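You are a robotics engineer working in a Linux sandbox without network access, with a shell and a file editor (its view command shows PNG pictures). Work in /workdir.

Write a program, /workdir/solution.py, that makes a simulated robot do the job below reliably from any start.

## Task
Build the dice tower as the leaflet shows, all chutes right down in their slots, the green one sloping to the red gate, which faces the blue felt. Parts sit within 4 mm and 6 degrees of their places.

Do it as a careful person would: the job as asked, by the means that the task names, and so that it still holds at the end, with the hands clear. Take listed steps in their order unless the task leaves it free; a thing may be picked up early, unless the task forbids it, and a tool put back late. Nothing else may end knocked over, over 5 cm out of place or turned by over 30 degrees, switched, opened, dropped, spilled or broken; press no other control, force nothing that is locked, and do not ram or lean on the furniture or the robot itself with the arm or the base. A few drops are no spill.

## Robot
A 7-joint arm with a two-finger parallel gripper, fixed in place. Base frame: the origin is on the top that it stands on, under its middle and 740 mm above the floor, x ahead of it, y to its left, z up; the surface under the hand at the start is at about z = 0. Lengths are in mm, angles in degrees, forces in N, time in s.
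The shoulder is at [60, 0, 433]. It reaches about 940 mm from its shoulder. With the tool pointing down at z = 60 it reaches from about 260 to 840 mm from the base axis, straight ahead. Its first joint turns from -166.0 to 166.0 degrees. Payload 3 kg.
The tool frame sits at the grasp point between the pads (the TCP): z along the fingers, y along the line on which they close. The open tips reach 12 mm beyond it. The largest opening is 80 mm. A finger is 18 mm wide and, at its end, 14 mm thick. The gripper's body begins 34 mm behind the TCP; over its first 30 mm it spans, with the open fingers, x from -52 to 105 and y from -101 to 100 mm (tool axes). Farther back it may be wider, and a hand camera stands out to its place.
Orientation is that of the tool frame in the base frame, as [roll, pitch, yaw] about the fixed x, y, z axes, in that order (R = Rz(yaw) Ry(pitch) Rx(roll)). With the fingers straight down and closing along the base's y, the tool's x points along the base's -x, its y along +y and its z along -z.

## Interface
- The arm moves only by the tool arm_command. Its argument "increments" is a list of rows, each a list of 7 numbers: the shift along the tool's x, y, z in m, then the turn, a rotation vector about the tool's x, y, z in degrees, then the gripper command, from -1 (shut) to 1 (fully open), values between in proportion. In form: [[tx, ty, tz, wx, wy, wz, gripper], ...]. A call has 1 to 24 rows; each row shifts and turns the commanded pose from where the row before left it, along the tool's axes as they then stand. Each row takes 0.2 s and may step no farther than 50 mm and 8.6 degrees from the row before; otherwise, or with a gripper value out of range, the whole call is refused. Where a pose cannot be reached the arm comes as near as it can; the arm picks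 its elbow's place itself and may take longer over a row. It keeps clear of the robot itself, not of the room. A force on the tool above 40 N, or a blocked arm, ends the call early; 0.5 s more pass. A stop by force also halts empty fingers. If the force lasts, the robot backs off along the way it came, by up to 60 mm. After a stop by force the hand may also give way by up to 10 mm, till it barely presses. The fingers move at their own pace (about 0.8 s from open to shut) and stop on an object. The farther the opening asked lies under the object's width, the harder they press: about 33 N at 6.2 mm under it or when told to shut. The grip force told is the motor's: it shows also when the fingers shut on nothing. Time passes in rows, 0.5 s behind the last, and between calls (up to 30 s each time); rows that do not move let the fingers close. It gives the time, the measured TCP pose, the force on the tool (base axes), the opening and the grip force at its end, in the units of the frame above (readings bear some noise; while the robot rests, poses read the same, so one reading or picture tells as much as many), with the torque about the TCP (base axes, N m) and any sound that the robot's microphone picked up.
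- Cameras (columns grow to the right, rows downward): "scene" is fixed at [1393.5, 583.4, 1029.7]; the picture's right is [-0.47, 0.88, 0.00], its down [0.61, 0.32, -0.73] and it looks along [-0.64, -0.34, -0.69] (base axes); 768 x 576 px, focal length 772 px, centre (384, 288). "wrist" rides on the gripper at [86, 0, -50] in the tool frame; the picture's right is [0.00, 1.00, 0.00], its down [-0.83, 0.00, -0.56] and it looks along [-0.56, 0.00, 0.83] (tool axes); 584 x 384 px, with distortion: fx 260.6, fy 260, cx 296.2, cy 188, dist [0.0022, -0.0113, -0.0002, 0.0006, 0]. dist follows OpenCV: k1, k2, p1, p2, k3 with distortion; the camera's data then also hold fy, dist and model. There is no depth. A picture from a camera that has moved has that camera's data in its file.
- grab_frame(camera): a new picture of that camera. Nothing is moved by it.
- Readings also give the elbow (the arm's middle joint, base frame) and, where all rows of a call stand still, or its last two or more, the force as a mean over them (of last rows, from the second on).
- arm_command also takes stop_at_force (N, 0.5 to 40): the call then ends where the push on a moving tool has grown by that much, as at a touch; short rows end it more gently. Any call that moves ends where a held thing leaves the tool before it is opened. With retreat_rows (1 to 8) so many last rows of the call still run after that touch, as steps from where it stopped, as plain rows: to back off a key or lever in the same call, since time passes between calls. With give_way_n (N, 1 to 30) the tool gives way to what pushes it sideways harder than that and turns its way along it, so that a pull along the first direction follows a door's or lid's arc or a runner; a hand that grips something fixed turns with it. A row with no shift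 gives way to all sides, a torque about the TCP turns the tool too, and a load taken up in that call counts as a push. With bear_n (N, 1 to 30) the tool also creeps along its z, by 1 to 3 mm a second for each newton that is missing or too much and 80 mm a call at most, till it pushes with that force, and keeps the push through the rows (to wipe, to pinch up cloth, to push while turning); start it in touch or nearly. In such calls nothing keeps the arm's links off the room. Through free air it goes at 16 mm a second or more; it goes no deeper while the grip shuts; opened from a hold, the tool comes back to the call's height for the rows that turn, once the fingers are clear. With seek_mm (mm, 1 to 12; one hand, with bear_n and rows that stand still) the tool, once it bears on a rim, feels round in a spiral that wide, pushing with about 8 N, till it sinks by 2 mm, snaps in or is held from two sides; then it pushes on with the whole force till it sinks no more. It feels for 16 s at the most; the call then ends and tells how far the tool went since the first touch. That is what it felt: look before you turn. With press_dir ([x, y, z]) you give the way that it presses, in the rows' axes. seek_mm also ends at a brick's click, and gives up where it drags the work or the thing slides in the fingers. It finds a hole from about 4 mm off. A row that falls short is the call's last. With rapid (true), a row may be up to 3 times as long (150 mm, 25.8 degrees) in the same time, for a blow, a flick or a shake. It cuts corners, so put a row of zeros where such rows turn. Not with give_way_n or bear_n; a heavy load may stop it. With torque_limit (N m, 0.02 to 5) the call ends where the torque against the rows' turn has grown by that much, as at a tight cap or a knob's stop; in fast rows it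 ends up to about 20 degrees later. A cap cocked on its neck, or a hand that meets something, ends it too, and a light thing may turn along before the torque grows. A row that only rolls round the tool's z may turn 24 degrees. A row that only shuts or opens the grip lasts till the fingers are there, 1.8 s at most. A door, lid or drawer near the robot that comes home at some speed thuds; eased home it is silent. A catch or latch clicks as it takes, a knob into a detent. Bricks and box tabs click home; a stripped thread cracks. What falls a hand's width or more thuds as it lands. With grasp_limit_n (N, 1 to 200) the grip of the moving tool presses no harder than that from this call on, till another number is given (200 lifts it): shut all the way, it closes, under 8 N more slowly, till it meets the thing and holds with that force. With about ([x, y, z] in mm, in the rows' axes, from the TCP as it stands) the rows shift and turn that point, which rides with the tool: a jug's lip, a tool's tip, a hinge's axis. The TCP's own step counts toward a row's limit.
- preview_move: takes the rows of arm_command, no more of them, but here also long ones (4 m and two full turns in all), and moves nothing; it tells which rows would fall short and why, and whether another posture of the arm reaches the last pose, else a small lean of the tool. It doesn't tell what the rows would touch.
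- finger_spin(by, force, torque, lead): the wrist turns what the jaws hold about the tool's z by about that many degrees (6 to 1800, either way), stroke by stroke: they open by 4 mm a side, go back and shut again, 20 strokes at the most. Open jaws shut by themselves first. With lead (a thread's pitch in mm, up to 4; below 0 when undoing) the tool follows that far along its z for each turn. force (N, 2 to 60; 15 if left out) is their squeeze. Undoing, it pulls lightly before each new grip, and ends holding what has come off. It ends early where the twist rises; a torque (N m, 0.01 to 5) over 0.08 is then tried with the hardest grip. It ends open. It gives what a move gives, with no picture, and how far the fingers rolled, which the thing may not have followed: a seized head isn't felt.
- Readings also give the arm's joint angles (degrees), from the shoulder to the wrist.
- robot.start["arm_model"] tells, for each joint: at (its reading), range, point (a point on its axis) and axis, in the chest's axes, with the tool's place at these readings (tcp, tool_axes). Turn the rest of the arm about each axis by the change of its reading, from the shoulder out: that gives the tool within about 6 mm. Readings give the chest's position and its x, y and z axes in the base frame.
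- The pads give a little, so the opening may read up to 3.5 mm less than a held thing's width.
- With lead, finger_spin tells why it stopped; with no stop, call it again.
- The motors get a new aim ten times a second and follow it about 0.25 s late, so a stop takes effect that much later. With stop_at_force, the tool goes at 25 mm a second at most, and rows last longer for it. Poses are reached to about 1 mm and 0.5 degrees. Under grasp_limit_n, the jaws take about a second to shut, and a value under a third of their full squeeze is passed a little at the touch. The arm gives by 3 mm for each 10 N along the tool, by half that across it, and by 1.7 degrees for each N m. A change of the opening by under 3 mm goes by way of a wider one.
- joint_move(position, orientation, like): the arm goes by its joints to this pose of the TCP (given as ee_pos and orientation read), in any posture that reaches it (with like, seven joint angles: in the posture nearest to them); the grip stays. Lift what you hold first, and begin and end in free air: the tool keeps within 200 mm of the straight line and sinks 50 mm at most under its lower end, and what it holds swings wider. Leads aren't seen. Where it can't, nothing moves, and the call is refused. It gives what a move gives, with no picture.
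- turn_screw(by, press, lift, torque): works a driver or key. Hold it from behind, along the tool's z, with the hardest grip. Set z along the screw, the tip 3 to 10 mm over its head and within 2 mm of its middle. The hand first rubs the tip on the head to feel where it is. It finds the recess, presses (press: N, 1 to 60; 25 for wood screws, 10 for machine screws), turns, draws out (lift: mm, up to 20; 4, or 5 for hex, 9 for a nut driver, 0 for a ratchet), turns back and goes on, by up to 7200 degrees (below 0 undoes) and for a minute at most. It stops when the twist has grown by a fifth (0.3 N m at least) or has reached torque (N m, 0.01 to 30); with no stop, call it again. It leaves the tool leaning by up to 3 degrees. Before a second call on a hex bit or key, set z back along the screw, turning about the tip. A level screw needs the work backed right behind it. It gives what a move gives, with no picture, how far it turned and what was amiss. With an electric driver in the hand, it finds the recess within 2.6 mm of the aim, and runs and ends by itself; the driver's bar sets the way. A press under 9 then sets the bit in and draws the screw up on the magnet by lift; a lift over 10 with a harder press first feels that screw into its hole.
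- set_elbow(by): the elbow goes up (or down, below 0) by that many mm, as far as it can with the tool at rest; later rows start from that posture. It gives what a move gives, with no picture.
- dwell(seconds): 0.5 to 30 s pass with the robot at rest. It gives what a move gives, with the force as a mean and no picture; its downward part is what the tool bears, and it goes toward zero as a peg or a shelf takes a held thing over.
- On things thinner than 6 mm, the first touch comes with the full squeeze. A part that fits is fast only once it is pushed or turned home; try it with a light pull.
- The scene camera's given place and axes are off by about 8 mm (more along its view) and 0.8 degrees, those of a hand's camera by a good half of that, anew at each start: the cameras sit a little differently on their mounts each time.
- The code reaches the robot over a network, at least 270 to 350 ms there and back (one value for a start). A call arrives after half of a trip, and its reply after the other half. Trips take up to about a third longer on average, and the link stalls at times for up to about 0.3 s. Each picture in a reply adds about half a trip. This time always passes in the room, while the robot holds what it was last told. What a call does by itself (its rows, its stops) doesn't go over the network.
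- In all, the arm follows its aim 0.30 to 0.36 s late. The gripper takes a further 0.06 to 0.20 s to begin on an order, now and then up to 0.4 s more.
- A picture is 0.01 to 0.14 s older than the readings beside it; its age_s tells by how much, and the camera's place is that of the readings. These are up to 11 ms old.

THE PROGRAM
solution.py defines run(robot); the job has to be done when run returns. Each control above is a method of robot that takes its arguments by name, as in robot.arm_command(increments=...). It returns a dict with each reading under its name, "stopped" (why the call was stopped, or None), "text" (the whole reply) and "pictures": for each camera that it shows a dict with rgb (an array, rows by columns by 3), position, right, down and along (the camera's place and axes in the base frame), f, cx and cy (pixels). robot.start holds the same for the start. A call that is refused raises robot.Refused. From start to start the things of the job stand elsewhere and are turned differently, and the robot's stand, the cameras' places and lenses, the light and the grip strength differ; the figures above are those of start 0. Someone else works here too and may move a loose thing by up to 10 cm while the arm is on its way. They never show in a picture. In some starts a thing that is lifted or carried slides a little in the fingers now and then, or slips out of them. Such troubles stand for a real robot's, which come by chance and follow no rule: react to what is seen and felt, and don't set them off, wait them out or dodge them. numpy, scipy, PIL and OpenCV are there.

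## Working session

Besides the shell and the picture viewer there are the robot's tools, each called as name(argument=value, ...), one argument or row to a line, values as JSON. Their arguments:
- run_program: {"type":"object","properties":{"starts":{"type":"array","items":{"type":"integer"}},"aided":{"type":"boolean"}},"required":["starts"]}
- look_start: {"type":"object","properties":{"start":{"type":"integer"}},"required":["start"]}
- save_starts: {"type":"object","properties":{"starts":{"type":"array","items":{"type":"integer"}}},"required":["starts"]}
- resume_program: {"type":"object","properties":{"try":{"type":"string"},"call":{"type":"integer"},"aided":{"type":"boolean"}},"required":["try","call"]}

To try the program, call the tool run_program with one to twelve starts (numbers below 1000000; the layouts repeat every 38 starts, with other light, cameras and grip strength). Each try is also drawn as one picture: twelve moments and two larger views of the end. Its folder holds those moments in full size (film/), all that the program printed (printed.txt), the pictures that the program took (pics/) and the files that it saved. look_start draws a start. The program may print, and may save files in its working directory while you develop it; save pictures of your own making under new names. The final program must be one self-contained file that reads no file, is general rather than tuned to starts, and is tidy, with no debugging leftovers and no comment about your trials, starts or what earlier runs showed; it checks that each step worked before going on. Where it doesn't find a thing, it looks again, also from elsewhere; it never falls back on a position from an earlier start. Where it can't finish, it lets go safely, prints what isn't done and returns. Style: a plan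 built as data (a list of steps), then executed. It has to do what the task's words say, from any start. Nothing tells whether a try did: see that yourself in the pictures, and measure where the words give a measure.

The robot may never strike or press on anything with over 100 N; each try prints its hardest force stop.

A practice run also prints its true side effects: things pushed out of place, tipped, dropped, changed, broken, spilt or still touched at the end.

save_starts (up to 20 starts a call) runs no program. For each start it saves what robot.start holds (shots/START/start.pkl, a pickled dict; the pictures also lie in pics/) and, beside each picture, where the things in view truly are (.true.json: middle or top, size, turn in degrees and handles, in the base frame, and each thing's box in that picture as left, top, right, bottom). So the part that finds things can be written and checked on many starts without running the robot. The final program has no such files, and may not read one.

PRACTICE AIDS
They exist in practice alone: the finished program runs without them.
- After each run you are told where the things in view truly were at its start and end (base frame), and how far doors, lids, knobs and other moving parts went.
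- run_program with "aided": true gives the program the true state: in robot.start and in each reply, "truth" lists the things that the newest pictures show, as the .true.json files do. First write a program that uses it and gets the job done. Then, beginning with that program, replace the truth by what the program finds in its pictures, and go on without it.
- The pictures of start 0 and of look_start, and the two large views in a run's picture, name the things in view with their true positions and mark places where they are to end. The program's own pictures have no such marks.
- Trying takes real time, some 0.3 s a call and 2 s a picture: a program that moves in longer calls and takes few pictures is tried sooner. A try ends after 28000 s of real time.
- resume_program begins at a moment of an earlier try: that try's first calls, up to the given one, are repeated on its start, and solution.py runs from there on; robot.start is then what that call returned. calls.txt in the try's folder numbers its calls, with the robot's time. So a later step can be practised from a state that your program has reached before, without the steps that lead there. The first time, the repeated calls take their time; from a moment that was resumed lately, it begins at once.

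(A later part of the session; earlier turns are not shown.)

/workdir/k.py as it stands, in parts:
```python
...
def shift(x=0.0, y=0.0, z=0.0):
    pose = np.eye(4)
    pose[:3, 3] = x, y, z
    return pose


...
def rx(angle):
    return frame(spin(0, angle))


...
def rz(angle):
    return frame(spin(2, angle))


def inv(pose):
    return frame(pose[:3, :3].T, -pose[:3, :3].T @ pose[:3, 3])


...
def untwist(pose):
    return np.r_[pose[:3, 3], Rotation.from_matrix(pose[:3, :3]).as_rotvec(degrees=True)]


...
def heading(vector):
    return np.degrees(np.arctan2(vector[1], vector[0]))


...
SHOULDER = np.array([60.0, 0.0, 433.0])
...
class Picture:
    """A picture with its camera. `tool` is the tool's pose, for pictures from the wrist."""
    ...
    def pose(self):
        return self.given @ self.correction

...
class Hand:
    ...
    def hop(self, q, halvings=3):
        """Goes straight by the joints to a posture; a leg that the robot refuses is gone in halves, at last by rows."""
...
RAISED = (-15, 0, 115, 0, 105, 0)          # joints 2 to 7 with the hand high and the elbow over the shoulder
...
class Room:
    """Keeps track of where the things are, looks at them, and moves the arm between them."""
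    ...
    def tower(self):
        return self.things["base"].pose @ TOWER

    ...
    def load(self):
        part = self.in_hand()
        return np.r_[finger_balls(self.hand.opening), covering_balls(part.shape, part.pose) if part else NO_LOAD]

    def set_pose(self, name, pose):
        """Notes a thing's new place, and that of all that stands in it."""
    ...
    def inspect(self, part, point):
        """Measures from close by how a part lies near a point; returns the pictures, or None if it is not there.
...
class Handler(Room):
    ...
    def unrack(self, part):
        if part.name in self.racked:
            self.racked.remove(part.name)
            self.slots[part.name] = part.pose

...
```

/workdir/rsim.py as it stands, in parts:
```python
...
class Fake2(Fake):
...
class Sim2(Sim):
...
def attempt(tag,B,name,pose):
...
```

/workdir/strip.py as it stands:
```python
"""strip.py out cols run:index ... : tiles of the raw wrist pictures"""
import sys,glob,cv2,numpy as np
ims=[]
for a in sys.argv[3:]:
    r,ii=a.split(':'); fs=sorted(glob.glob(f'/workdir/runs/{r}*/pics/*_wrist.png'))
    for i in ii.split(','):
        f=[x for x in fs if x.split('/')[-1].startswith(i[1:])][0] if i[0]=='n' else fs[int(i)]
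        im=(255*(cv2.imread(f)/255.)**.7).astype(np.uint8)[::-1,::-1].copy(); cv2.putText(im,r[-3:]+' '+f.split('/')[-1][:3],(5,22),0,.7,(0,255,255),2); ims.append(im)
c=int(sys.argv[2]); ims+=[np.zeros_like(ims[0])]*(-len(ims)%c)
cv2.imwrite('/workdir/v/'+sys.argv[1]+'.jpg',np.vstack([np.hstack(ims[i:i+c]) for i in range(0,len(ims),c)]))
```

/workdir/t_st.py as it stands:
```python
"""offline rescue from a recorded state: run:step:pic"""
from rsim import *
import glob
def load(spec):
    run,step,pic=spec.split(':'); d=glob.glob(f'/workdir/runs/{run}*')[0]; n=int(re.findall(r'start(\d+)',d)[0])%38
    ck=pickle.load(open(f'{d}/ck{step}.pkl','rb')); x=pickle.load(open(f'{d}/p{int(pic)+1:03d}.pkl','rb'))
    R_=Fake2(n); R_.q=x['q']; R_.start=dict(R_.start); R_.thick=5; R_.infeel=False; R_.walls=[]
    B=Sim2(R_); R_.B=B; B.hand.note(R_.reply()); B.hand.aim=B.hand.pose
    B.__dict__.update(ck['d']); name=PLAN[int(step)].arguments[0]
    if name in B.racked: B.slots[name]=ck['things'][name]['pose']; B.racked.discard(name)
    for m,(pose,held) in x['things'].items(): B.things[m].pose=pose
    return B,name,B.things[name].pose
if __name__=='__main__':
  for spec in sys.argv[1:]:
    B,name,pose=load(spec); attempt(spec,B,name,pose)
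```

```bash
cd /workdir; cat src/e_vision.py
```

```text
# --------------------------------------------------------------------------------- pictures

MOUNT = shift(86.1, 0, -50.2) @ ry(-34.2) @ rz(90)      # the wrist camera's nominal place on the tool


def ramp(value, low, high):
    return np.clip((value - low) / (high - low), 0, 1)


def log_colour(rgb):
    """Log brightness, and log red and blue against green."""
    logs = np.log(cv2.GaussianBlur(rgb, (0, 0), 0.7) + 6)
    return np.stack([logs.mean(2), logs[..., 0] - logs[..., 1], logs[..., 2] - logs[..., 1]], 2)


def table_colour(rgb):
    """The log colour of the table: the commonest one in mid-picture that is clearly warmer than the greys."""
    rows, columns = rgb.shape[0] // 8, rgb.shape[1] // 8
    colour = log_colour(rgb)[rows:-rows:3, columns:-columns:3].reshape(-1, 3)
    colour = colour[colour[:, 0] > np.percentile(colour[:, 0], 30)]
    warm, levels = colour[:, 1] - colour[:, 2], np.arange(0, 0.8, 0.02)
    votes = (np.abs(warm[:, None] - levels) < 0.06).mean(0) * (levels + 0.1) ** 2 * (levels > np.percentile(warm, 5) + 0.2)
    return np.median(colour[np.abs(warm - levels[votes.argmax()]) < 0.1], 0)


class Picture:
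    """A picture with its camera. `tool` is the tool's pose, for pictures from the wrist."""

    def __init__(self, data, correction, q, opening, on_wrist, white=None):
        self.rgb = np.asarray(data["rgb"], np.float32)
        axes = Rotation.from_matrix(np.array([data["right"], data["down"], data["along"]]).T).as_matrix()
        self.given = frame(axes, data["position"])
        self.correction, self.q, self.opening = correction, q, opening
        self.tool = self.given @ inv(MOUNT) if on_wrist else None
        self.focal = np.array([data["f"], data.get("fy", data["f"])])
        self.centre = np.array([data["cx"], data["cy"]]) - 0.5
        self.lens = data.get("dist", np.zeros(5))
        self.white = table_colour(self.rgb) if white is None else white
        self.free = self.unobstructed()
        self.maps = None

    @property
    def pose(self):
        return self.given @ self.correction

    def project(self, points):
        local = (points - self.pose[:3, 3]) @ self.pose[:3, :3]
        x, y = (np.clip(local[..., i] / np.maximum(local[..., 2], 1), -2, 2) for i in (0, 1))
        k1, k2, p1, p2, k3 = self.lens
        r2 = np.minimum(x * x + y * y, 2.5)
        scale = 1 + r2 * (k1 + r2 * (k2 + r2 * k3))
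        bent = np.stack([x * scale + 2 * p1 * x * y + p2 * (r2 + 2 * x * x),
                         y * scale + p1 * (r2 + 2 * y * y) + 2 * p2 * x * y], -1)
        return np.where(local[..., 2:] > 1, bent * self.focal + self.centre, -99)

    def unobstructed(self):
        """1 where the picture shows the room, 0 on the robot and along the border."""
        free = np.zeros(self.rgb.shape[:2], np.uint8)
        free[3:-3, 3:-3] = 1
        if self.tool is not None:
            for side, sections in itertools.product((-1, 1), (((10, -1, 15), (-11, -1, 15)),
                                                               ((-9, 4, 16), (-27, 10, 28), (-45, 10, 28)))):
                corners = [(x, side * (self.opening / 2 + y), z) for z, *ys in sections for y in ys for x in (-11, 11)]
                hull = cv2.convexHull(self.project(apply(self.tool, corners)).round().astype(np.int32))
                cv2.fillConvexPoly(free, hull, 0)
            return free
        links = chain(np.array([self.q]))
        balls = np.vstack([place_balls(link, own)[0] for link, own in zip(links, BALLS)]
                          + [place_balls(links.tool, finger_balls(self.opening))[0]]
                          + [(*SHOULDER[:2], z, 80) for z in range(150, 500, 70)])
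        depths = np.maximum((balls[:, :3] - self.pose[:3, 3]) @ self.pose[:3, 2], 50)
        for at, radius in zip(self.project(balls[:, :3]), (balls[:, 3] + 18) * self.focal[0] / depths):
            cv2.circle(free, tuple(int(v) for v in at), int(radius), 0, -1)
        return free

    def block(self, points):
        """Leaves the area that some points span out of all searches."""
        local = apply(inv(self.pose), points)
        ahead = points[local[:, 2] > np.abs(local[:, :2]).max(1) / 2]
        if len(ahead) > 2:
            cv2.fillConvexPoly(self.free, cv2.convexHull(self.project(ahead).astype(np.int32)), 0)

    def index(self, pixels):
        height, width = self.free.shape
        return (np.clip(pixels[..., 1] + 0.5, 0, height - 1).astype(int),
                np.clip(pixels[..., 0] + 0.5, 0, width - 1).astype(int))

    def colours(self):
        """How well each pixel fits each name in COLOURS, judged against the table's wood."""
        if self.maps is None:
            light, red, blue = np.moveaxis(log_colour(self.rgb) - self.white + [0, 0.16, -0.25], 2, 0)
            neutral = 1 - ramp(np.abs(red - blue), 0.2, 0.32)
            maps = {"blue": ramp(blue - red, 0.3, 0.5), "green": ramp(np.minimum(-red, 0.1 - blue), 0.1, 0.25),
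                    "yellow": ramp(-blue, 0.45, 0.65) * ramp(red, -0.1, 0.05) * (1 - ramp(red, 0.4, 0.55)),
                    "red": ramp(red + 0.4 * blue, 0.3, 0.5)}
            neutral = neutral * (1 - maps["green"])
            maps["wood"] = ramp(red - blue, 0.16, 0.3) * (1 - maps["yellow"]) * (1 - maps["red"])
            maps["brown"] = maps["wood"] * ramp(red, 0.17, 0.24)
            maps["table"] = maps["wood"] - maps["brown"]
            maps["sand"] = ramp(-red, -0.135, -0.105) * ramp(red, 0, 0.04) * ramp(-blue, 0.03, 0.1) * (1 - maps["yellow"])
            around = cv2.blur(light, (25, 25))
            maps["grey"] = neutral * (1 - ramp(light, -0.25, 0.05))
            maps["white"] = neutral * ramp(light, -0.35, 0.05)
            maps["stone"] = neutral * np.maximum(ramp(light, -0.3, 0), ramp(light - around, 0.05, 0.25))
            maps["dark"] = ramp(cv2.blur(light, (11, 11)) - light, 0.02, 0.2)
            maps["ground"] = np.maximum(maps["wood"], maps["grey"] * ramp(blue - red, 0.02, 0.08))
            self.maps = np.stack([maps[name] for name in COLOURS]).astype(np.float32)
        return self.maps


# ------------------------------------------------------------- finding things by their colours

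COLOURS = ("blue", "green", "yellow", "red", "wood", "brown", "table", "sand", "grey", "white", "stone", "dark", "ground")


def grid(xs, ys, zs):
    return np.array(list(itertools.product(*(np.atleast_1d(v) for v in (xs, ys, zs)))), float)


def border(x, y, z, count=5):
    """Points round a rectangle of given half sizes."""
    share = np.linspace(-0.85, 0.85, count)
    return np.r_[grid(share * x, (-y, y), z), grid((-x, x), share * y, z)]


class Sign:
    """How a thing looks: groups of (colour, weight, points). A weight below 0 speaks against it there.

    The very first point, with its colour, is the key that picks the places worth trying.
    """

    def __init__(self, *groups, turns=360):
        self.turns = turns
        self.points = np.concatenate([points for _, _, points in groups])
        self.colours = np.concatenate([[COLOURS.index(name)] * len(points) for name, _, points in groups])
        self.weights = np.concatenate([[weight / len(points)] * len(points) for _, weight, points in groups])

    def match(self, poses, pictures):
        """How well the pictures agree with each pose, 0 to 1; what none of them shows counts for little."""
        out = []
        for some in np.array_split(poses, 1 + len(poses) // 2000):
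            points = self.points @ some[:, :3, :3].transpose(0, 2, 1) + some[:, None, :3, 3]
            total, seen = 0.0, 0.0
            for picture in pictures:
                at = picture.index(picture.project(points))
                value = picture.colours()[(self.colours, *at)]
                total = total + np.where(self.weights < 0, 1 - value, value) * picture.free[at]
                seen = seen + picture.free[at]
            agreement = np.where(seen > 0, total / np.maximum(seen, 1), np.where(self.weights < 0, 0.6, 0.3))
            out.append(agreement @ np.abs(self.weights) / np.abs(self.weights).sum())
        return np.concatenate(out)

    def clues(self, pictures, around, radius, step, heights):
        """Points on a grid round a place, and for each picture how strongly it shows the key colour there."""
        offsets = np.arange(-radius, radius + 1, step)
        cells = grid(around[0] + offsets, around[1] + offsets, heights)
        maps = [cv2.dilate(picture.colours()[self.colours[0]], np.ones((5, 5))) * picture.free for picture in pictures]
        return cells, np.array([shown[picture.index(picture.project(cells))] for shown, picture in zip(maps, pictures)])

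    def spot(self, pictures, around, radius, levels=(0.0,), step=10.0):
        """The upright pose within a radius of a place that fits the pictures best, and how well."""
        cells, strength = self.clues(pictures, around, radius, step, levels[0] + self.points[0, 2])
        cells = cells[strength.max(0) > 0.5]
        if not len(cells):
            return None, 0.0
        turns = spin(2, np.arange(0, self.turns, 7.5))
        poses = frame(turns, cells[::1 + len(cells) // 1500, None] - turns @ self.points[0]).reshape(-1, 4, 4)
        rng = np.random.default_rng(0)
        for spread in (0.6, 0.35, 0.2, 0.1):
            best = poses[np.argsort(-self.match(poses, pictures))[:40]]
            poses = np.repeat(best, 25, 0) @ twist(rng.normal(0, spread, (25 * len(best), 6)) * [step, step, 0, 0, 0, 7.5])
            poses[:, 2, 3] = rng.choice(levels, len(poses))
            poses = np.r_[best, poses]
        quality = self.match(poses, pictures)
        return poses[quality.argmax()], quality.max()

    def seek(self, pictures, around, radius, stances):
        """Like spot, for a thing that may lie in any way; the stances are the likeliest."""
        cells, strength = self.clues(pictures, around, radius, 8.0, (4, 18, 32, 50, 75, 100))
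        votes = (strength > 0.5).sum(0)
        if not votes.any():
            return None, 0.0
        rng, count = np.random.default_rng(0), 40000
        cells = np.concatenate([rng.choice(cells[votes >= min(least, votes.max())], count // 2) for least in (1, 2)])
        body = self.points[self.weights > 0]
        lean = rng.normal(0, 1, (count, 6)) * rng.choice((4, 12, 90), (count, 1)) * [0, 0, 0, 1, 1, 0]
        poses = frame(spin(2, rng.uniform(0, 360, count)), cells) @ twist(lean) @ rng.choice(stances, count)
        poses = poses @ frame(np.eye(3), -rng.choice(body, count))
        for spread in 7 * 0.8 ** np.arange(12):
            lowest = (poses[:, 2, :3] @ body.T).min(1) + poses[:, 2, 3]
            poses[:, 2, 3] += np.clip(lowest, 2, 40) - lowest
            quality = self.match(poses, pictures)
            best = poses[np.argsort(-quality)[:int(20 + 25 * spread)]]
            moves = twist(rng.normal(0, spread, (20 * len(best), 6)) * rng.choice((0.2, 1), (20 * len(best), 6)))
            poses = np.r_[best, np.repeat(best, 20, 0) @ shift(*body.mean(0)) @ moves @ shift(*-body.mean(0))]
        return best[0], quality.max()


def span(half, count):
    return np.linspace(-half, half, count)


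def on_board(xs, heights):
    return apply(BOARD, grid(xs, 0, heights))


SIGNS = {
    "leaflet": Sign(("blue", 1, on_board((130, 102, 158), (68, 46, 90))),
                    ("white", 2, np.r_[on_board(span(200, 9), (6, 297)), on_board((-203, 203), span(135, 7) + 153)]),
                    ("white", 1, on_board(span(180, 6), span(110, 4) + 153)),
                    ("yellow", 0.3, on_board(55 + span(8, 2), 68 + span(10, 2))),
                    ("white", -2, np.r_[on_board(span(200, 7), 322), on_board((-224, 224), span(135, 6) + 153)]),
                    ("wood", 1, grid(span(200, 9), -108, 0))),
    "base": Sign(("blue", 3, grid((45, 1, 23, 67, 89), (0, -34, -17, 17, 34), 10)),
                 ("brown", 2, np.r_[border(42, 45, 28), grid(span(15, 2), span(15, 2), 28)] + TOWER[:3, 3] * X),
                 ("wood", 1, np.r_[grid(45 + span(50, 6), (-48, 48), 28), grid(103, span(40, 4), 28)]),
                 ("dark", 1, np.r_[grid(span(15, 4), (-31, 31), 27), grid((-31, 31), span(20, 4), 27)] - 55 * X),
                 ("table", 1.5, border(116, 61, 14, 7))),
    "chute tray": Sign(("green", 1.5, grid((55, 27, 41, 69, 83), 75, (58, 48, 68))),
                       ("yellow", 2, grid(55 + span(30, 5), (5, -65), (30, 42))),
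                       ("wood", 1, grid(55 + span(22, 3), (40, -30), 20)),
                       ("grey", 1.5, border(108, 113, 8)), ("wood", 1.5, border(136, 141, 4))),
    "wall tray": Sign(("red", 2, grid((-55, -81, -29), -65, (100, 80, 155, 175))),
                      ("blue", 1.5, grid(-55 + span(26, 4), 5, (100, 155, 165, 175))),
                      ("grey", 1.5, border(108, 113, 8)), ("wood", 1.5, border(136, 141, 4))),
    "crown": Sign(("stone", 3, np.r_[grid(33.5, 0, 27), border(33.5, 33.5, 27, 7), grid((-33, 33), (-33, 33), 29)]),
                  ("stone", -1.5, grid(span(13, 3), span(13, 3), 16)),
                  ("stone", -2, border(51, 51, 16)), ("ground", 1, border(58, 58, 8)), turns=90),
}


def silhouette(shape, colour):
    """The sign of a part seen from any side: its colour within its outline, and none of that just outside."""
    if shape is CROWN:
        return Sign((colour, 2, np.r_[border(36, 36, 5), border(33, 33, 16), border(33, 33, 26, 3)]),
                    (colour, -1, np.r_[border(52, 52, 15), grid(span(10, 2), span(10, 2), 15)]))
    edge = np.flatnonzero(shape.points[:, 1] > 2)
    edge = edge[::len(edge) // 36]
    rim, out = shape.points[edge] * [1, 0, 1], shape.first_normal[edge]
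    face = grid(span(shape.half[0] - 10, 3), 0, shape.middle[2] + span(shape.half[2] - 10, 5))
    inside, outside = np.r_[face, rim - 3 * out], rim + 3 * out
    return Sign((colour, 1, inside[shape.contains(inside)]), (colour, -1, outside[~shape.contains(outside)]))


# ---------------------------------------------------------------- measuring things by their edges


class Thing:
    """A solid in the room. While it is held, its pose is given in the tool's frame."""

    def __init__(self, name, shape, pose=None, held=False):
        self.name, self.shape, self.pose, self.held = name, shape, pose, held

    def seen_at(self, picture):
        if not self.held:
            return self.pose
        return (tool_pose(picture.q) if picture.tool is None else picture.tool) @ self.pose

    def box(self, margin=0.0):
        return self.pose @ shift(*self.shape.middle), self.shape.half + margin


Edges = namedtuple("Edges", "offsets strengths by_thing by_camera pixels normals")


def find_edges(picture, thing, others, pivot, reach):
    """Looks across a thing's visible edges for steps in colour, up to `reach` pixels to either side."""
    shape, pose, camera = thing.shape, thing.seen_at(picture), picture.pose
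    eye = apply(inv(pose), camera[:3, 3])
    sight = unit(eye - shape.points)
    facing = np.stack([(sight * shape.first_normal).sum(1), (sight * shape.second_normal).sum(1)])
    points = apply(pose, shape.points)
    pixels = picture.project(points)
    tangents = picture.project(points + shape.tangents @ pose[:3, :3].T * 0.5) - pixels
    scale = picture.focal[0] / np.linalg.norm(eye - shape.points, axis=1)
    sliver = (facing.min(0) > 0) & (facing.min(0) * shape.depths * scale < 2)
    keep = np.flatnonzero((facing.max(0) > 0) & ~sliver & (picture.free[picture.index(pixels)] > 0)
                          & (np.linalg.norm(tangents, axis=1) > 0.12 * scale))
    for other in [thing] + [o for o in others if o is not thing and o.pose is not None]:
        to_other = inv(other.seen_at(picture))
        keep = keep[~other.shape.hides(apply(to_other, camera[:3, 3]), apply(to_other, points[keep]))]
    if not len(keep):
        return None
    points, pixels, tangents = points[keep], pixels[keep], unit(tangents[keep])
    normals = np.c_[-tangents[:, 1], tangents[:, 0]]

    across = np.arange(-reach - 1, reach + 1.01, 0.5)
    at = (pixels[:, None, None] + across[:, None, None] * normals[:, None, None]
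          + np.array([-1.2, 0, 1.2])[:, None] * tangents[:, None, None]).astype(np.float32)
    flat = at.reshape(len(keep), -1, 2)
    profile = cv2.remap(picture.rgb, flat[..., 0], flat[..., 1], cv2.INTER_CUBIC, borderMode=cv2.BORDER_REPLICATE)
    profile = profile.reshape(len(keep), len(across), 3, 3).mean(2)
    step = np.linalg.norm(profile[:, 2:] - profile[:, :-2], axis=2)
    before, here, after = step[:, :-2], step[:, 1:-1], step[:, 2:]
    offsets = across[2:-2] + 0.25 * (before - after) / np.minimum(before - 2 * here + after, -1e-6)
    contrast = here / (profile[:, 2:-2].mean(2) + 40)
    strengths = contrast ** 2 / (contrast ** 2 + 0.07 ** 2) * ((here >= before) & (here > after))
    strengths *= picture.free[picture.index(at[:, 2:-2, 1])]
    order = np.argsort(-strengths, axis=1)[:, :int(2 + reach / 2)]
    offsets, strengths = np.take_along_axis(offsets, order, 1), np.take_along_axis(strengths, order, 1)

    local = apply(inv(camera), points)
    slope = np.c_[normals * picture.focal, -(normals * picture.focal * local[:, :2]).sum(1) / local[:, 2]] / local[:, 2:]
    own = slope @ camera[:3, :3].T @ pose[:3, :3]
    return Edges(np.where(strengths > 0, offsets, 99), strengths,
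                 np.c_[own, np.radians(np.cross(shape.points[keep] - pivot, own))],
                 -np.c_[slope, np.radians(np.cross(local, slope))], pixels, normals)


def gather(pictures, thing, others, pivot, reach):
    found = [e for e in (find_edges(p, thing, others, pivot, reach) for p in pictures) if e is not None]
    return Edges(*map(np.concatenate, zip(*found))) if found else None


def agreement(edges, moves, width):
    """How well the steps found agree with edges moved by so many pixels (rows: proposals)."""
    table = np.arange(-64, 64.01, 0.25)
    value = (edges.strengths[:, None] * np.exp(-0.5 * ((table[:, None] - edges.offsets[:, None]) / width) ** 2)).max(2)
    column = np.clip((moves + 64.125) * 4, 0, len(table) - 1).astype(int)
    return value[np.arange(len(value)), column].mean(1)


def search(edges, doubt):
    """The change of pose, within the doubt about it, that lays most edges on steps."""
    rng = np.random.default_rng(0)
    pick = rng.permutation(len(edges.offsets))[:500]
    edges = Edges(*(field[pick] for field in edges))
    tries = np.r_[np.zeros((1, 6)), rng.normal(0, 1.2, (5000, 6))]
    size = np.sqrt(np.mean((edges.by_thing * doubt) ** 2, 0)) + 1e-6
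    for width in (2.2, 1.5, 1.0, 0.7, 0.6):
        value = agreement(edges, tries * doubt @ edges.by_thing.T, width) - 0.002 * (tries ** 2).sum(1)
        best = tries[np.argsort(-value)[:40]]
        tries = np.r_[best, np.repeat(best, 50, 0) + rng.normal(0, 1, (2000, 6)) * np.minimum(0.5, 0.5 * width / size)]
    return best[0] * doubt


def nearest_steps(edges, moves, width):
    """For each edge point: the miss to its likeliest step, and the weight that it deserves."""
    miss = edges.offsets - moves[:, None]
    weight = edges.strengths / (1 + (miss / width) ** 2) ** 2
    best = weight.argmax(1)[:, None]
    return np.take_along_axis(miss, best, 1)[:, 0], np.take_along_axis(weight, best, 1)[:, 0]


Fit = namedtuple("Fit", "quality count moved spread")


def fit(pictures, thing, others, doubt, pivot=(0, 0, 0)):
    """Moves a thing to where its edges are seen; `doubt` is how far off it may be along and round its axes."""
    doubt, pivot = np.array(doubt, float) + 1e-4, np.array(pivot, float)
    start, total = thing.pose @ shift(*pivot), np.zeros(6)
    edges = gather(pictures, thing, others, pivot, 2)
    if edges is None:
        return Fit(0.0, 0, total, doubt)
    reach = np.percentile(np.linalg.norm(edges.by_thing * doubt, axis=1), 90) * 2.5
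    for rounds in ((min(reach, 40), 6) if reach > 12 else (reach,) if reach > 1.5 else ()):
        edges = gather(pictures, thing, others, pivot, int(rounds + 2))
        if edges is not None:
            total += search(edges, doubt * min(1, rounds / reach))
            thing.pose = start @ twist(total) @ shift(*-pivot)
    for width in (1.2, 0.8):
        edges = gather(pictures, thing, others, pivot, 4)
        if edges is None:
            return Fit(0.0, 0, total, doubt)
        change = np.zeros(6)
        for _ in range(8):
            miss, weight = nearest_steps(edges, edges.by_thing @ change, width)
            information = edges.by_thing.T * weight @ edges.by_thing + np.diag(doubt ** -2)
            change += np.linalg.solve(information, edges.by_thing.T @ (weight * miss) - (total + change) / doubt ** 2)
        total += change
        thing.pose = start @ twist(total) @ shift(*-pivot)
    quality = agreement(edges, (edges.by_thing @ change)[None], 0.8)[0]
    return Fit(quality, len(miss), total, np.sqrt(np.diag(np.linalg.inv(information))))


def best_fit(pictures, thing, poses, others, doubts, pivot=(0, 0, 0)):
    """Fits a thing from each of some poses, once for each doubt; gives the best pose reached and its quality."""
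    results = []
    for pose in poses:
        trial = Thing(thing.name, thing.shape, pose, thing.held)
        quality = [fit(pictures, trial, others, doubt, pivot).quality for doubt in doubts][-1]
        results.append((trial.pose, quality))
    return max(results, key=lambda result: result[1])


def calibrate(pictures, thing, correction):
    """Finds the camera's true place on its mount, together with a thing that stands on the table."""
    doubt = np.array([6, 6, 9, 0.6, 0.6, 0.6, 30, 30, 0.02, 0.005, 0.005, 10])
    rough = []
    for picture in pictures:
        single = Thing(thing.name, thing.shape, thing.pose)
        fit([picture], single, [], (7, 7, 7, 0.4, 0.4, 2))
        rough.append(inv(picture.pose) @ single.pose)

    def mismatch(x):
        place = thing.pose @ twist(x[6:])
        return np.r_[np.concatenate([untwist(inv(place) @ p.given @ twist(x[:6]) @ seen) * [1, 1, 1, 2, 2, 2]
                                     for p, seen in zip(pictures, rough)]), 0.5 * x / doubt]

    x = least_squares(mismatch, np.zeros(12), loss="soft_l1").x
    correction[:] = twist(x[:6])
    thing.pose = thing.pose @ shift(x[6], x[7]) @ rz(x[11])
    for width in (2.0, 1.2, 0.8, 0.8):
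        edges = gather(pictures, thing, [], np.zeros(3), 5)
        slopes = np.c_[edges.by_camera, edges.by_thing]
        known, change = np.r_[untwist(correction), np.zeros(6)], np.zeros(12)
        for _ in range(8):
            miss, weight = nearest_steps(edges, slopes @ change, width)
            change += np.linalg.solve(slopes.T * weight @ slopes + np.diag(doubt ** -2),
                                      slopes.T @ (weight * miss) - (known + change) / doubt ** 2)
        correction[:] = correction @ twist(change[:6])
        thing.pose = thing.pose @ shift(*change[6:8]) @ rz(change[11])
    return [fit([p], Thing(thing.name, thing.shape, thing.pose), [], np.zeros(6)).quality for p in pictures]
```

```bash
cd /workdir; cat > t_337.py <<'E'
from t_st import *
import json,cv2
def state(run,step,raw_run):
    d=glob.glob(f'/workdir/runs/{run}*')[0]; n=int(re.findall(r'start(\d+)',d)[0])%38
    ck=pickle.load(open(f'{d}/ck{step}.pkl','rb'))
    R_=Fake2(n); R_.start=dict(R_.start); R_.thick=5; R_.infeel=False; R_.walls=[]
    B=Sim2(R_); R_.B=B; B.__dict__.update(ck['d'])
    for m,t in ck['things'].items(): B.things[m].pose=t['pose']
    B.hand.hop(np.r_[heading(B.tower[:3,3]-SHOULDER),RAISED])
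    def raw(n,opening=0):
        f=glob.glob(f'/workdir/runs/{raw_run}/pics/{n:03d}_*.png')[0]; data=json.load(open(f[:-3]+'json')); data['rgb']=cv2.imread(f)[:,:,::-1]
        return Picture(data,B.correction['wrist'],np.zeros(7),opening,True,B.white['wrist'])
    return B,raw
if __name__=='__main__':
    import importlib.util
    sp=importlib.util.spec_from_file_location('k2','k.py'); k2=importlib.util.module_from_spec(sp); sp.loader.exec_module(k2)
    fake=k.fit,k.best_fit; k.fit,k.best_fit=k2.fit,k2.best_fit
    B,raw=state('044_start337',10,'043_start337'); B.set_pose('base',shift(468,178)@rz(-124))
    part=B.things['blue wall']; true=part.pose; B.unrack(part); part.pose=None; B.astray[part.name]=true[:3,3]
    pics=[raw(n) for n in (345,348,351)]; B.views_of=lambda *a: pics
    old=k.trace; k.trace=print
    Room.inspect(B,part,true[:3,3]); print(untwist(inv(true)@part.pose), part.pose[2,:3])
    k.fit,k.best_fit=fake; k.trace=old
    attempt('x',B,part.name,part.pose)
    for a in notes: print(a)
E
python3 t_337.py
```

```text
seek blue wall 0.8213094129493326 [754. 370.  96.]
inspect 0.7185854144331519 [751. 370.  95.] [0. 0. 1.]
[  5.   6.  -0.   0.   3. 180.] [0. 0. 1.]
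x blue wall [751. 370.  95.] r837 z: [0.0, 0.03, 1.0] ok G(w5 0.50) G(w5 0.51) 1s
('grip', 'blue wall', array([  0.,   0., 166.,   0.,  -0., 180.]), 5, np.float64(0.5038953819907303), array([28., 60.,  1., 57., -3., 64., -5.]))
('grip', 'blue wall', array([  0.,   0., 166.,   0.,  -0., 180.]), 5, np.float64(0.5069061794890205), array([28., 60.,  1., 57., -3., 64., -5.]))
```

```bash
cd /workdir; cat >> t_337.py <<'E'
    B,raw=state('044_start337',10,'043_start337'); B.set_pose('base',shift(468,178)@rz(-124))
    part=B.things['blue wall']; true=part.pose; B.unrack(part); part.pose=None; B.astray[part.name]=true[:3,3]
    pose=shift(753.5,364,8.4)@rz(36)@rx(-2.8)
    attempt('y',B,part.name,pose)
    for a in notes: print(a)
    print(B.hand.q,B.hand.pose, raw(367).tool)
E
python3 t_337.py; python3 strip.py a 3 043_start343:n109,n112,n117,n122,n279,n284,n322,n325,n329
```

```text
seek blue wall 0.8213094129493326 [754. 370.  96.]
inspect 0.7185854144331519 [751. 370.  95.] [0. 0. 1.]
[  5.   6.  -0.   0.   3. 180.] [0. 0. 1.]
x blue wall [751. 370.  95.] r837 z: [0.0, 0.03, 1.0] ok G(w5 0.50) G(w5 0.51) 1s
('grip', 'blue wall', array([  0.,   0., 166.,   0.,  -0., 180.]), 5, np.float64(0.5038953819907303), array([28., 60.,  1., 57., -3., 64., -5.]))
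('grip', 'blue wall', array([  0.,   0., 166.,   0.,  -0., 180.]), 5, np.float64(0.5069061794890205), array([28., 60.,  1., 57., -3., 64., -5.]))
y blue wall [751. 367.  95.] r836 z: [0.0, -0.05, 1.0] ok G(w66 0.55) RACK G(w5 0.51) 4s
('grip', 'blue wall', array([  0.,   2., 104., -24.,  24.,  88.]), np.float64(66.0), np.float64(0.5549341661742541), array([ 47.,  69., -19.,  56., -18.,  60., -77.]))
('put down', False, 17.6, array([752., 360.,   8.]), array([0., 0., 1.]))
('grip', 'blue wall', array([  0.,   0., 166.,   0.,  -0.,   0.]), 5, np.float64(0.5069948276374595), array([30., 59., -4., 59.,  4., 63., -9.]))
[ 38.  10.  -9. 133.   3.  36.  61.] [[ -1.   1.   0. 516.]
 [  1.   1.  -0. 249.]
 [ -0.  -0.  -1. 262.]
 [  0.   0.   0.   1.]] [[ -0.   1.   0. 749.]
 [  1.   1.  -1. 372.]
 [ -1.   0.  -1. 202.]
 [  0.   0.   0.   1.]]
```

View /workdir/v/a.jpg

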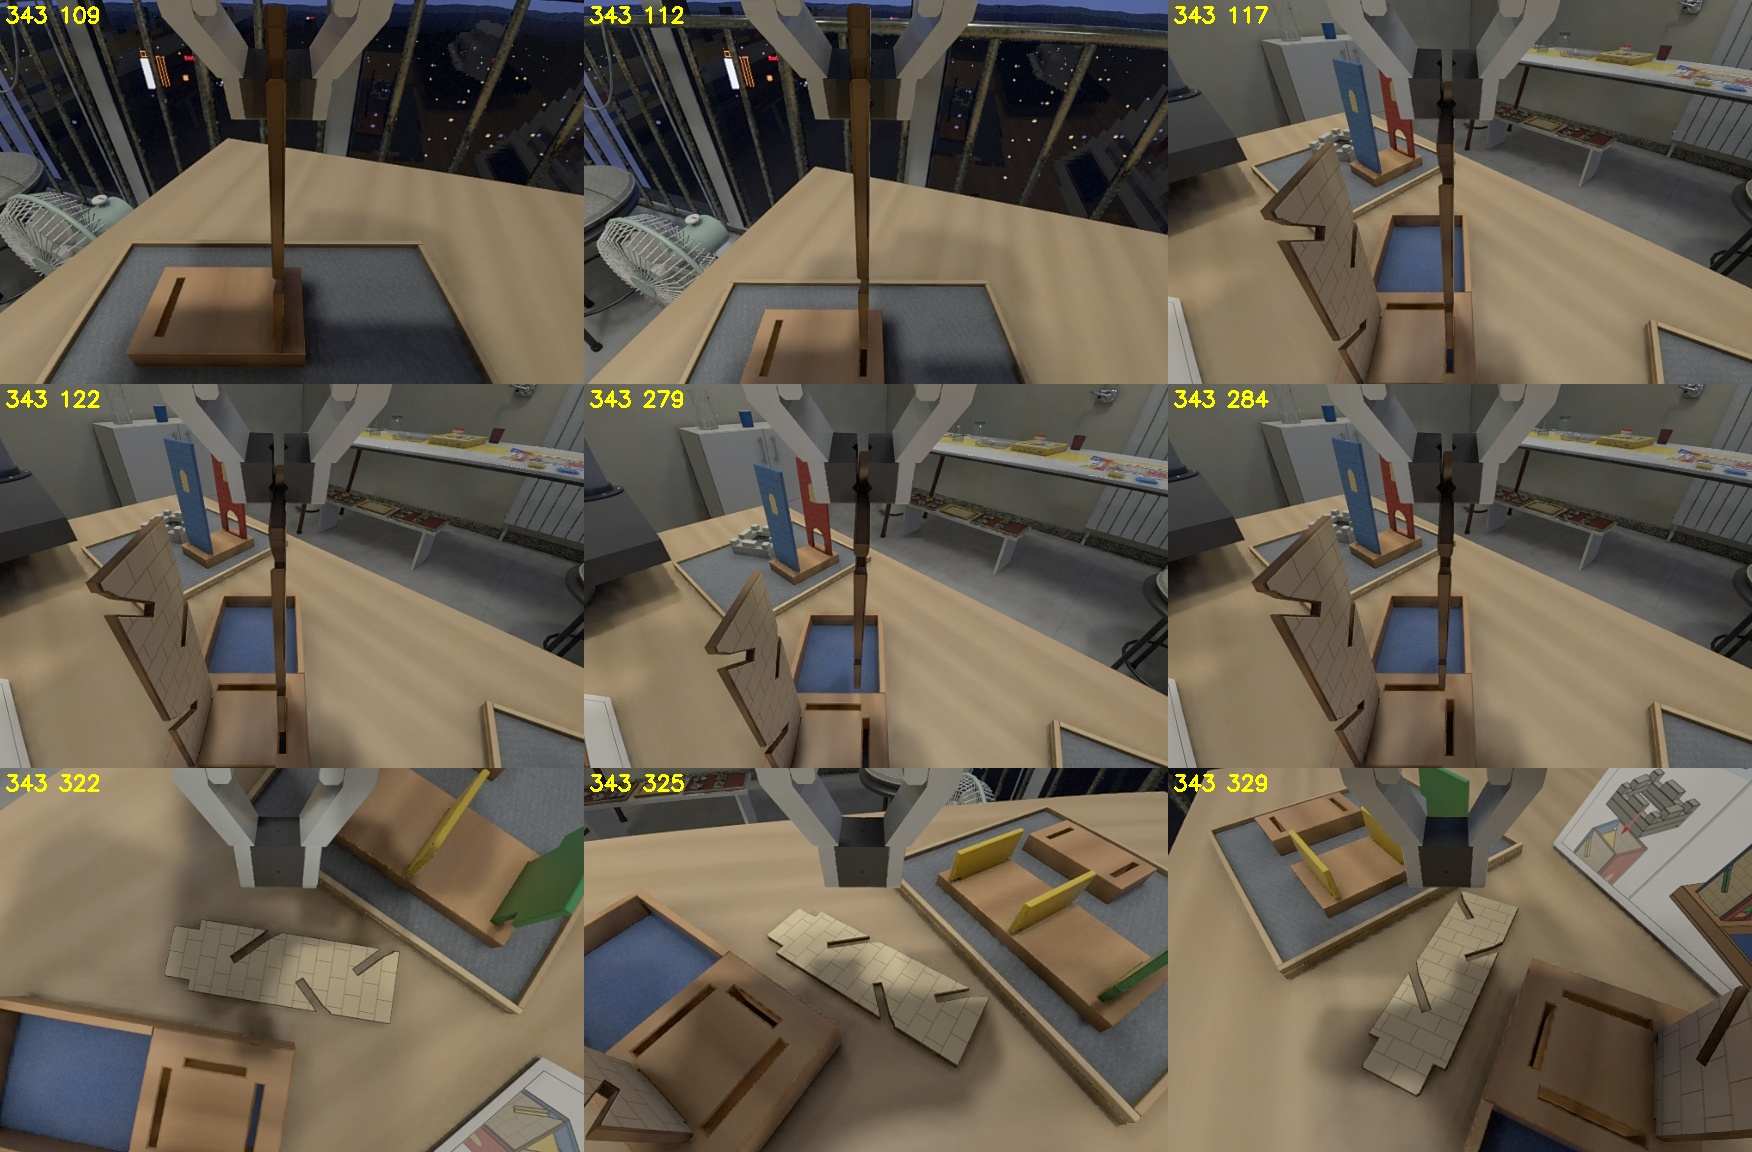

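```bash
cd /workdir; cat slides.py held_set.py t_slide.py; cat dev_tail.py | head -120
```

```text
import glob,re,numpy as np
tot=0
for d in sorted(glob.glob('runs/0[12]*')):
    try: T=open(d+'/trace.txt').read()
    except: continue
    if int(d[5:8]) in (24,25) or 'TRUTH' not in T: continue
    out=[]
    for blk in T.split('] in hand')[1:]:
        blk=blk.split('==== step')[0]; tot+=1
        e=[(n,np.array(v.split(),float)) for n,v in re.findall(r'TRUTH held (.*?) err\(tool\) \[(.*?)\]',blk)]
        drop='TESTDROP' not in blk and ('left the tool' in blk or 'slipped out' in blk or 'held thing' in blk)
        s=[round(float(np.hypot(v[0],v[2])),0) for _,v in e]
        if drop or (s and max(s)>2.6): out.append(f'{e[0][0][:9] if e else "?"}{[int(x) for x in s]}'+(' DROP' if drop else ''))
    if out: print(d[5:],'; '.join(out))
print(tot)
import re,glob,pickle
from show import *
out=[]
for d in sorted(glob.glob('runs/014*')+glob.glob('runs/015*')):
    F=getfits(d)
    errs={}; n=None
    for l in open(d+'/trace.txt'):
        m=re.search(r'\] pic (\d+)',l)
        if m: n=int(m[1])
        if 'TRUTH' in l: errs[n]=np.array(re.findall(r'err\(tool\) \[(.*?)\]',l)[0].split(),float)
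    first={}
    for f in F.values():
        if f['held']:
            n=f['pics'][0]; p0=first.setdefault(f['name'],(f['before'],n))
            x=pickle.load(open(f'{d}/p{n:03d}.pkl','rb'))
            e=errs[n]+x['things'][f['name']][0][:3,:3]@SHAPES[f['name']].middle+x['things'][f['name']][0][:3,3]-apply(p0[0],SHAPES[f['name']].middle)
            out.append(dict(d=d,n=n,name=f['name'],prior=p0[0],ref=p0[1]-1,err=p0[0][:3,:3].T@e))
pickle.dump(out,open('held.pkl','wb')); print(len(out))
import sys
from show import *
H=pickle.load(open('held.pkl','rb'))
rng=np.random.default_rng(1)
res={}
def est(p,name,prior):
    t=Thing(name,SHAPES[name],prior@up(-9),True)
    r=fit([p],t,[],(0.3,0.3,7,0.15,0.15,0.15),inv(prior)[:3,3]+[0,0,9])
    return -(inv(prior)@t.pose)[2,3],r.quality
for h in H[::int(sys.argv[1])]:
    p=getpic(h['d'],h['n']); real=-h['err'][2]; real=real if real>3 else 0
    s=0 if real or rng.random()<.5 else rng.uniform(0,18)
    e,q=est(p,h['name'],h['prior']@up(s))
    res.setdefault(h['name'].split()[-2:][0] if 'yellow' in h['name'] or 'side' in h['name'] else h['name'],[]).append(e-s-real)
    if abs(e-s-real)>3 or real: print(h['d'],h['n'],h['name'],'s %.1f real %.1f est %.1f q %.2f'%(s,real,e,q))
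for k,v in res.items(): print(k,len(v),'mean %.2f sd %.2f max %.1f'%(np.mean(v),np.std(v),np.abs(v).max()))


# ======== dev wrapper ========
import pickle, base64, os, sys, time as _time, traceback
np.set_printoptions(precision=2, suppress=True, linewidth=250)
_OFF = 0
_S = dict(calls=0, pics=0, fits=0, B=None, t0=_time.time())
def _fmt(a):
    if isinstance(a, (float, np.floating)): return f"{a:.2f}"
    if isinstance(a, (list, tuple)): return "[" + " ".join(_fmt(x) for x in a) + "]"
    return str(a)
def trace(*a):
    with open("trace.txt", "a") as f: f.write(f"[{_S['calls']}] " + " ".join(_fmt(x) for x in a) + "\n")
class _Count:
    def __init__(s, r): s._r = r; s.start = r.start; s.Refused = r.Refused
    def __getattr__(s, n):
        f = getattr(s._r, n)
        def g(**k):
            _S['calls'] += 1
            if _time.time() - _S['t0'] > 4200: raise RuntimeError('dev time limit')
            try: r = f(**k)
            except s.Refused as e:
                _S['calls'] -= 1
                trace('REFUSED', n, str(e), np.array(_S.get('q', [0])), np.array(k.get('like', [0]))); raise
            _S['q'] = r.get('joint angles', _S.get('q')); _S['text'] = r.get('text')
            if r.get('stopped'): trace('STOP', n, r['stopped'][:60], r.get('ft_force'), r.get('wrist_torque')); open('stops.txt', 'a').write(r['text'] + '\n\n')
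            _S['t'] = r.get('time', _S.get('t')); _S['f'] = r.get('ft_force'); _S['tq'] = r.get('wrist_torque')
            if 'truth' in r: _S['truth'] = r['truth']
            if n == 'joint_move': trace('  hop', np.array(r['joint angles']), np.array(r['ee_pos']), r['grip_width'], r['time'])
            for key in r:
                if 'sound' in key or 'micro' in key or 'heard' in key: trace('SOUND', key, r[key])
            return r
        return g
_pic0 = Room.picture
def _pic(self, camera="wrist", data=None):
    d = data or self.hand.robot.grab_frame(camera=camera)["pictures"][camera]
    p = _pic0(self, camera, d); p.n = _S['pics'] = _S['pics'] + 1
    trace('pic', p.n, camera)
    T = _S.get('truth')
    if T is not None:
        T = T['things'] if isinstance(T, dict) else T
        for t in self.things.values():
            if t.held and T:
                est = apply(t.seen_at(p), t.shape.middle)
                b = min(T, key=lambda e: np.linalg.norm(np.array(e['centre']) - est))
                trace('  TRUTH held', b['name'], 'err(tool)', (np.array(b['centre']) - est) @ self.hand.pose[:3, :3], 'tilt', b['tilt'], 'est', np.degrees(np.arccos(t.seen_at(p)[2, 2])), 'yaw', b['yaw'], 'est', heading(t.seen_at(p)[:3, 0]))
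    pickle.dump(dict(data={k: v for k, v in d.items() if k != 'rgb'}, png=cv2.imencode('.png', np.asarray(d['rgb']))[1], camera=camera, q=self.hand.q, opening=self.hand.opening, corr=self.correction[camera].copy(), white=p.white,
                     things={n: (t.pose, t.held) for n, t in self.things.items()}, pose=self.hand.pose, truth=T), open(f"p{p.n:03d}.pkl", "wb"))
    return p
Room.picture = _pic
_fit0 = fit
def fit(pictures, thing, others, doubt, pivot=(0, 0, 0), **k):
    before = thing.pose
    r = _fit0(pictures, thing, others, doubt, pivot, **k)
    _S['fits'] += 1
    trace('  fit', _S['fits'], thing.name, 'held' if thing.held else '', 'pics', [getattr(p, 'n', 0) for p in pictures], f"q {r.quality:.2f} n {r.count}", r.moved, r.spread)
    with open("fits.pkl", "ab") as f:
        pickle.dump(dict(id=_S['fits'], name=thing.name, held=thing.held, before=before, after=thing.pose, pics=[getattr(p, 'n', 0) for p in pictures], corr=pictures[0].correction.copy(), doubt=doubt, pivot=pivot, others=[(o.name, o.pose, o.held) for o in others if o is not thing]), f)
    return r
def _state(B):
    d = {k: v for k, v in B.__dict__.items() if k not in ('hand', 'things', 'scene_pictures')}
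    return dict(d=d, things={n: {k: v for k, v in t.__dict__.items() if k != 'shape'} for n, t in B.things.items()}, aim=B.hand.aim, jaws=B.hand.jaws, calls=_S['calls'], pics=_S['pics'], fits=_S['fits'])
def _wrap(i, step):
    def action(B, *a):
        if _RESUME is not None and i < _RESUME['step'] + _OFF: return
        if _RESUME is not None and not _S.get('loaded'):
            _S['loaded'] = True
            B.__dict__.update(_RESUME['d'])
            for n, v in _RESUME['things'].items(): B.things[n].__dict__.update(v)
            B.hand.aim, B.hand.jaws = B.hand.pose if _RESUME['aim'] is None else _RESUME['aim'], _RESUME['jaws']
            _S.update(calls=_RESUME['calls'], pics=_RESUME['pics'], fits=_RESUME['fits'])
            if _PATCH: exec(_PATCH)
            if B.in_hand() and B.hand.opening < 2: B.recover(False)
        if i > _LAST: return
        if not os.path.exists(f"ck{i}.pkl"):
            pickle.dump(dict(_state(B), step=i), open(f"ck{i}.pkl", "wb"))
        trace('==== step', i, step.title, 't', _S.get('t'), 'cpu', _time.process_time())
        try: return step.action(B, *a)
        except Exception as e:
            pickle.dump(dict(_state(B), step=i, q=B.hand.q, opening=B.hand.opening), open(f"ckT{_S['calls']}.pkl", "wb"))
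            trace('TROUBLE', repr(e) if isinstance(e, Trouble) else traceback.format_exc()); open('stops.txt', 'a').write(str(_S.get('text')) + '\n\n'); raise
    return step._replace(action=action)
PLAN = [_wrap(i, s) for i, s in enumerate(PLAN)]
_run0 = run
_rec0 = Builder.recover
def _rec(self, afresh):
    trace('NOTE recover', afresh)
    try: _rec0(self, afresh)
    except Trouble as e: trace('TROUBLE in recover', repr(e)); raise
Builder.recover = _rec
_goA = Room.go
def _goB(B, q):
    try: _goA(B, q)
    except OutOfReach:
        _S['noway'] = _S.get('noway', 0) + 1; trace('NOTE no way', _S['noway'], B.hand.q, q); pickle.dump(dict(_state(B), q=B.hand.q, goal=q, opening=B.hand.opening), open(f"noway{_S['noway']}.pkl", "wb")); raise
_go0 = _goB
def _go(B, q):
    part = B.in_hand()
    if _DROP and 'drops' not in _S:
        rng = _S['rng'] = np.random.default_rng(int(abs(B.hand.robot.start['ee_pos'][0]) * 100) + int(abs(B.hand.robot.start['pictures']['scene']['position'][0]) * 100))
        _S['drops'] = list(rng.choice(list(FITTINGS), _DROP, replace=False)) if isinstance(_DROP, int) else list(_DROP)
    if _DROP and part and part.name in _S['drops']:
        _S['drops'].remove(part.name); hand = B.hand; rng = _S['rng']
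        way = [hand.q] + (route(hand.q, q, B.boxes(), B.load(), 30.) or route(hand.q, q, B.boxes(), B.load(), 15.))
        u = rng.uniform(0.05, .95) * (len(way) - 1); i = int(u)
        for w in way[1:i + 1]: hand.hop(w)
        hand.hop(way[i] + (way[i + 1] - way[i]) * (u - i))
        d = unit((tool_pose(way[i + 1]) - hand.aim)[:3, 3] * [1, 1, 0]); hand.jaws = 0.
        hand.follow([shift(*d * k) @ hand.aim for k in (8, 16, 24, 24)]); hand.rest(1.5); hand.set_jaws(0)
        trace('NOTE TESTDROP', part.name, hand.aim[:3, 3]); raise Trouble('test drop')
    _go0(B, q)
Room.go = _go
def run(robot):
    robot = _Count(robot)
    if 'orientation' not in robot.start: robot.start = robot.dwell(seconds=0.5)
    _run0(robot)
```

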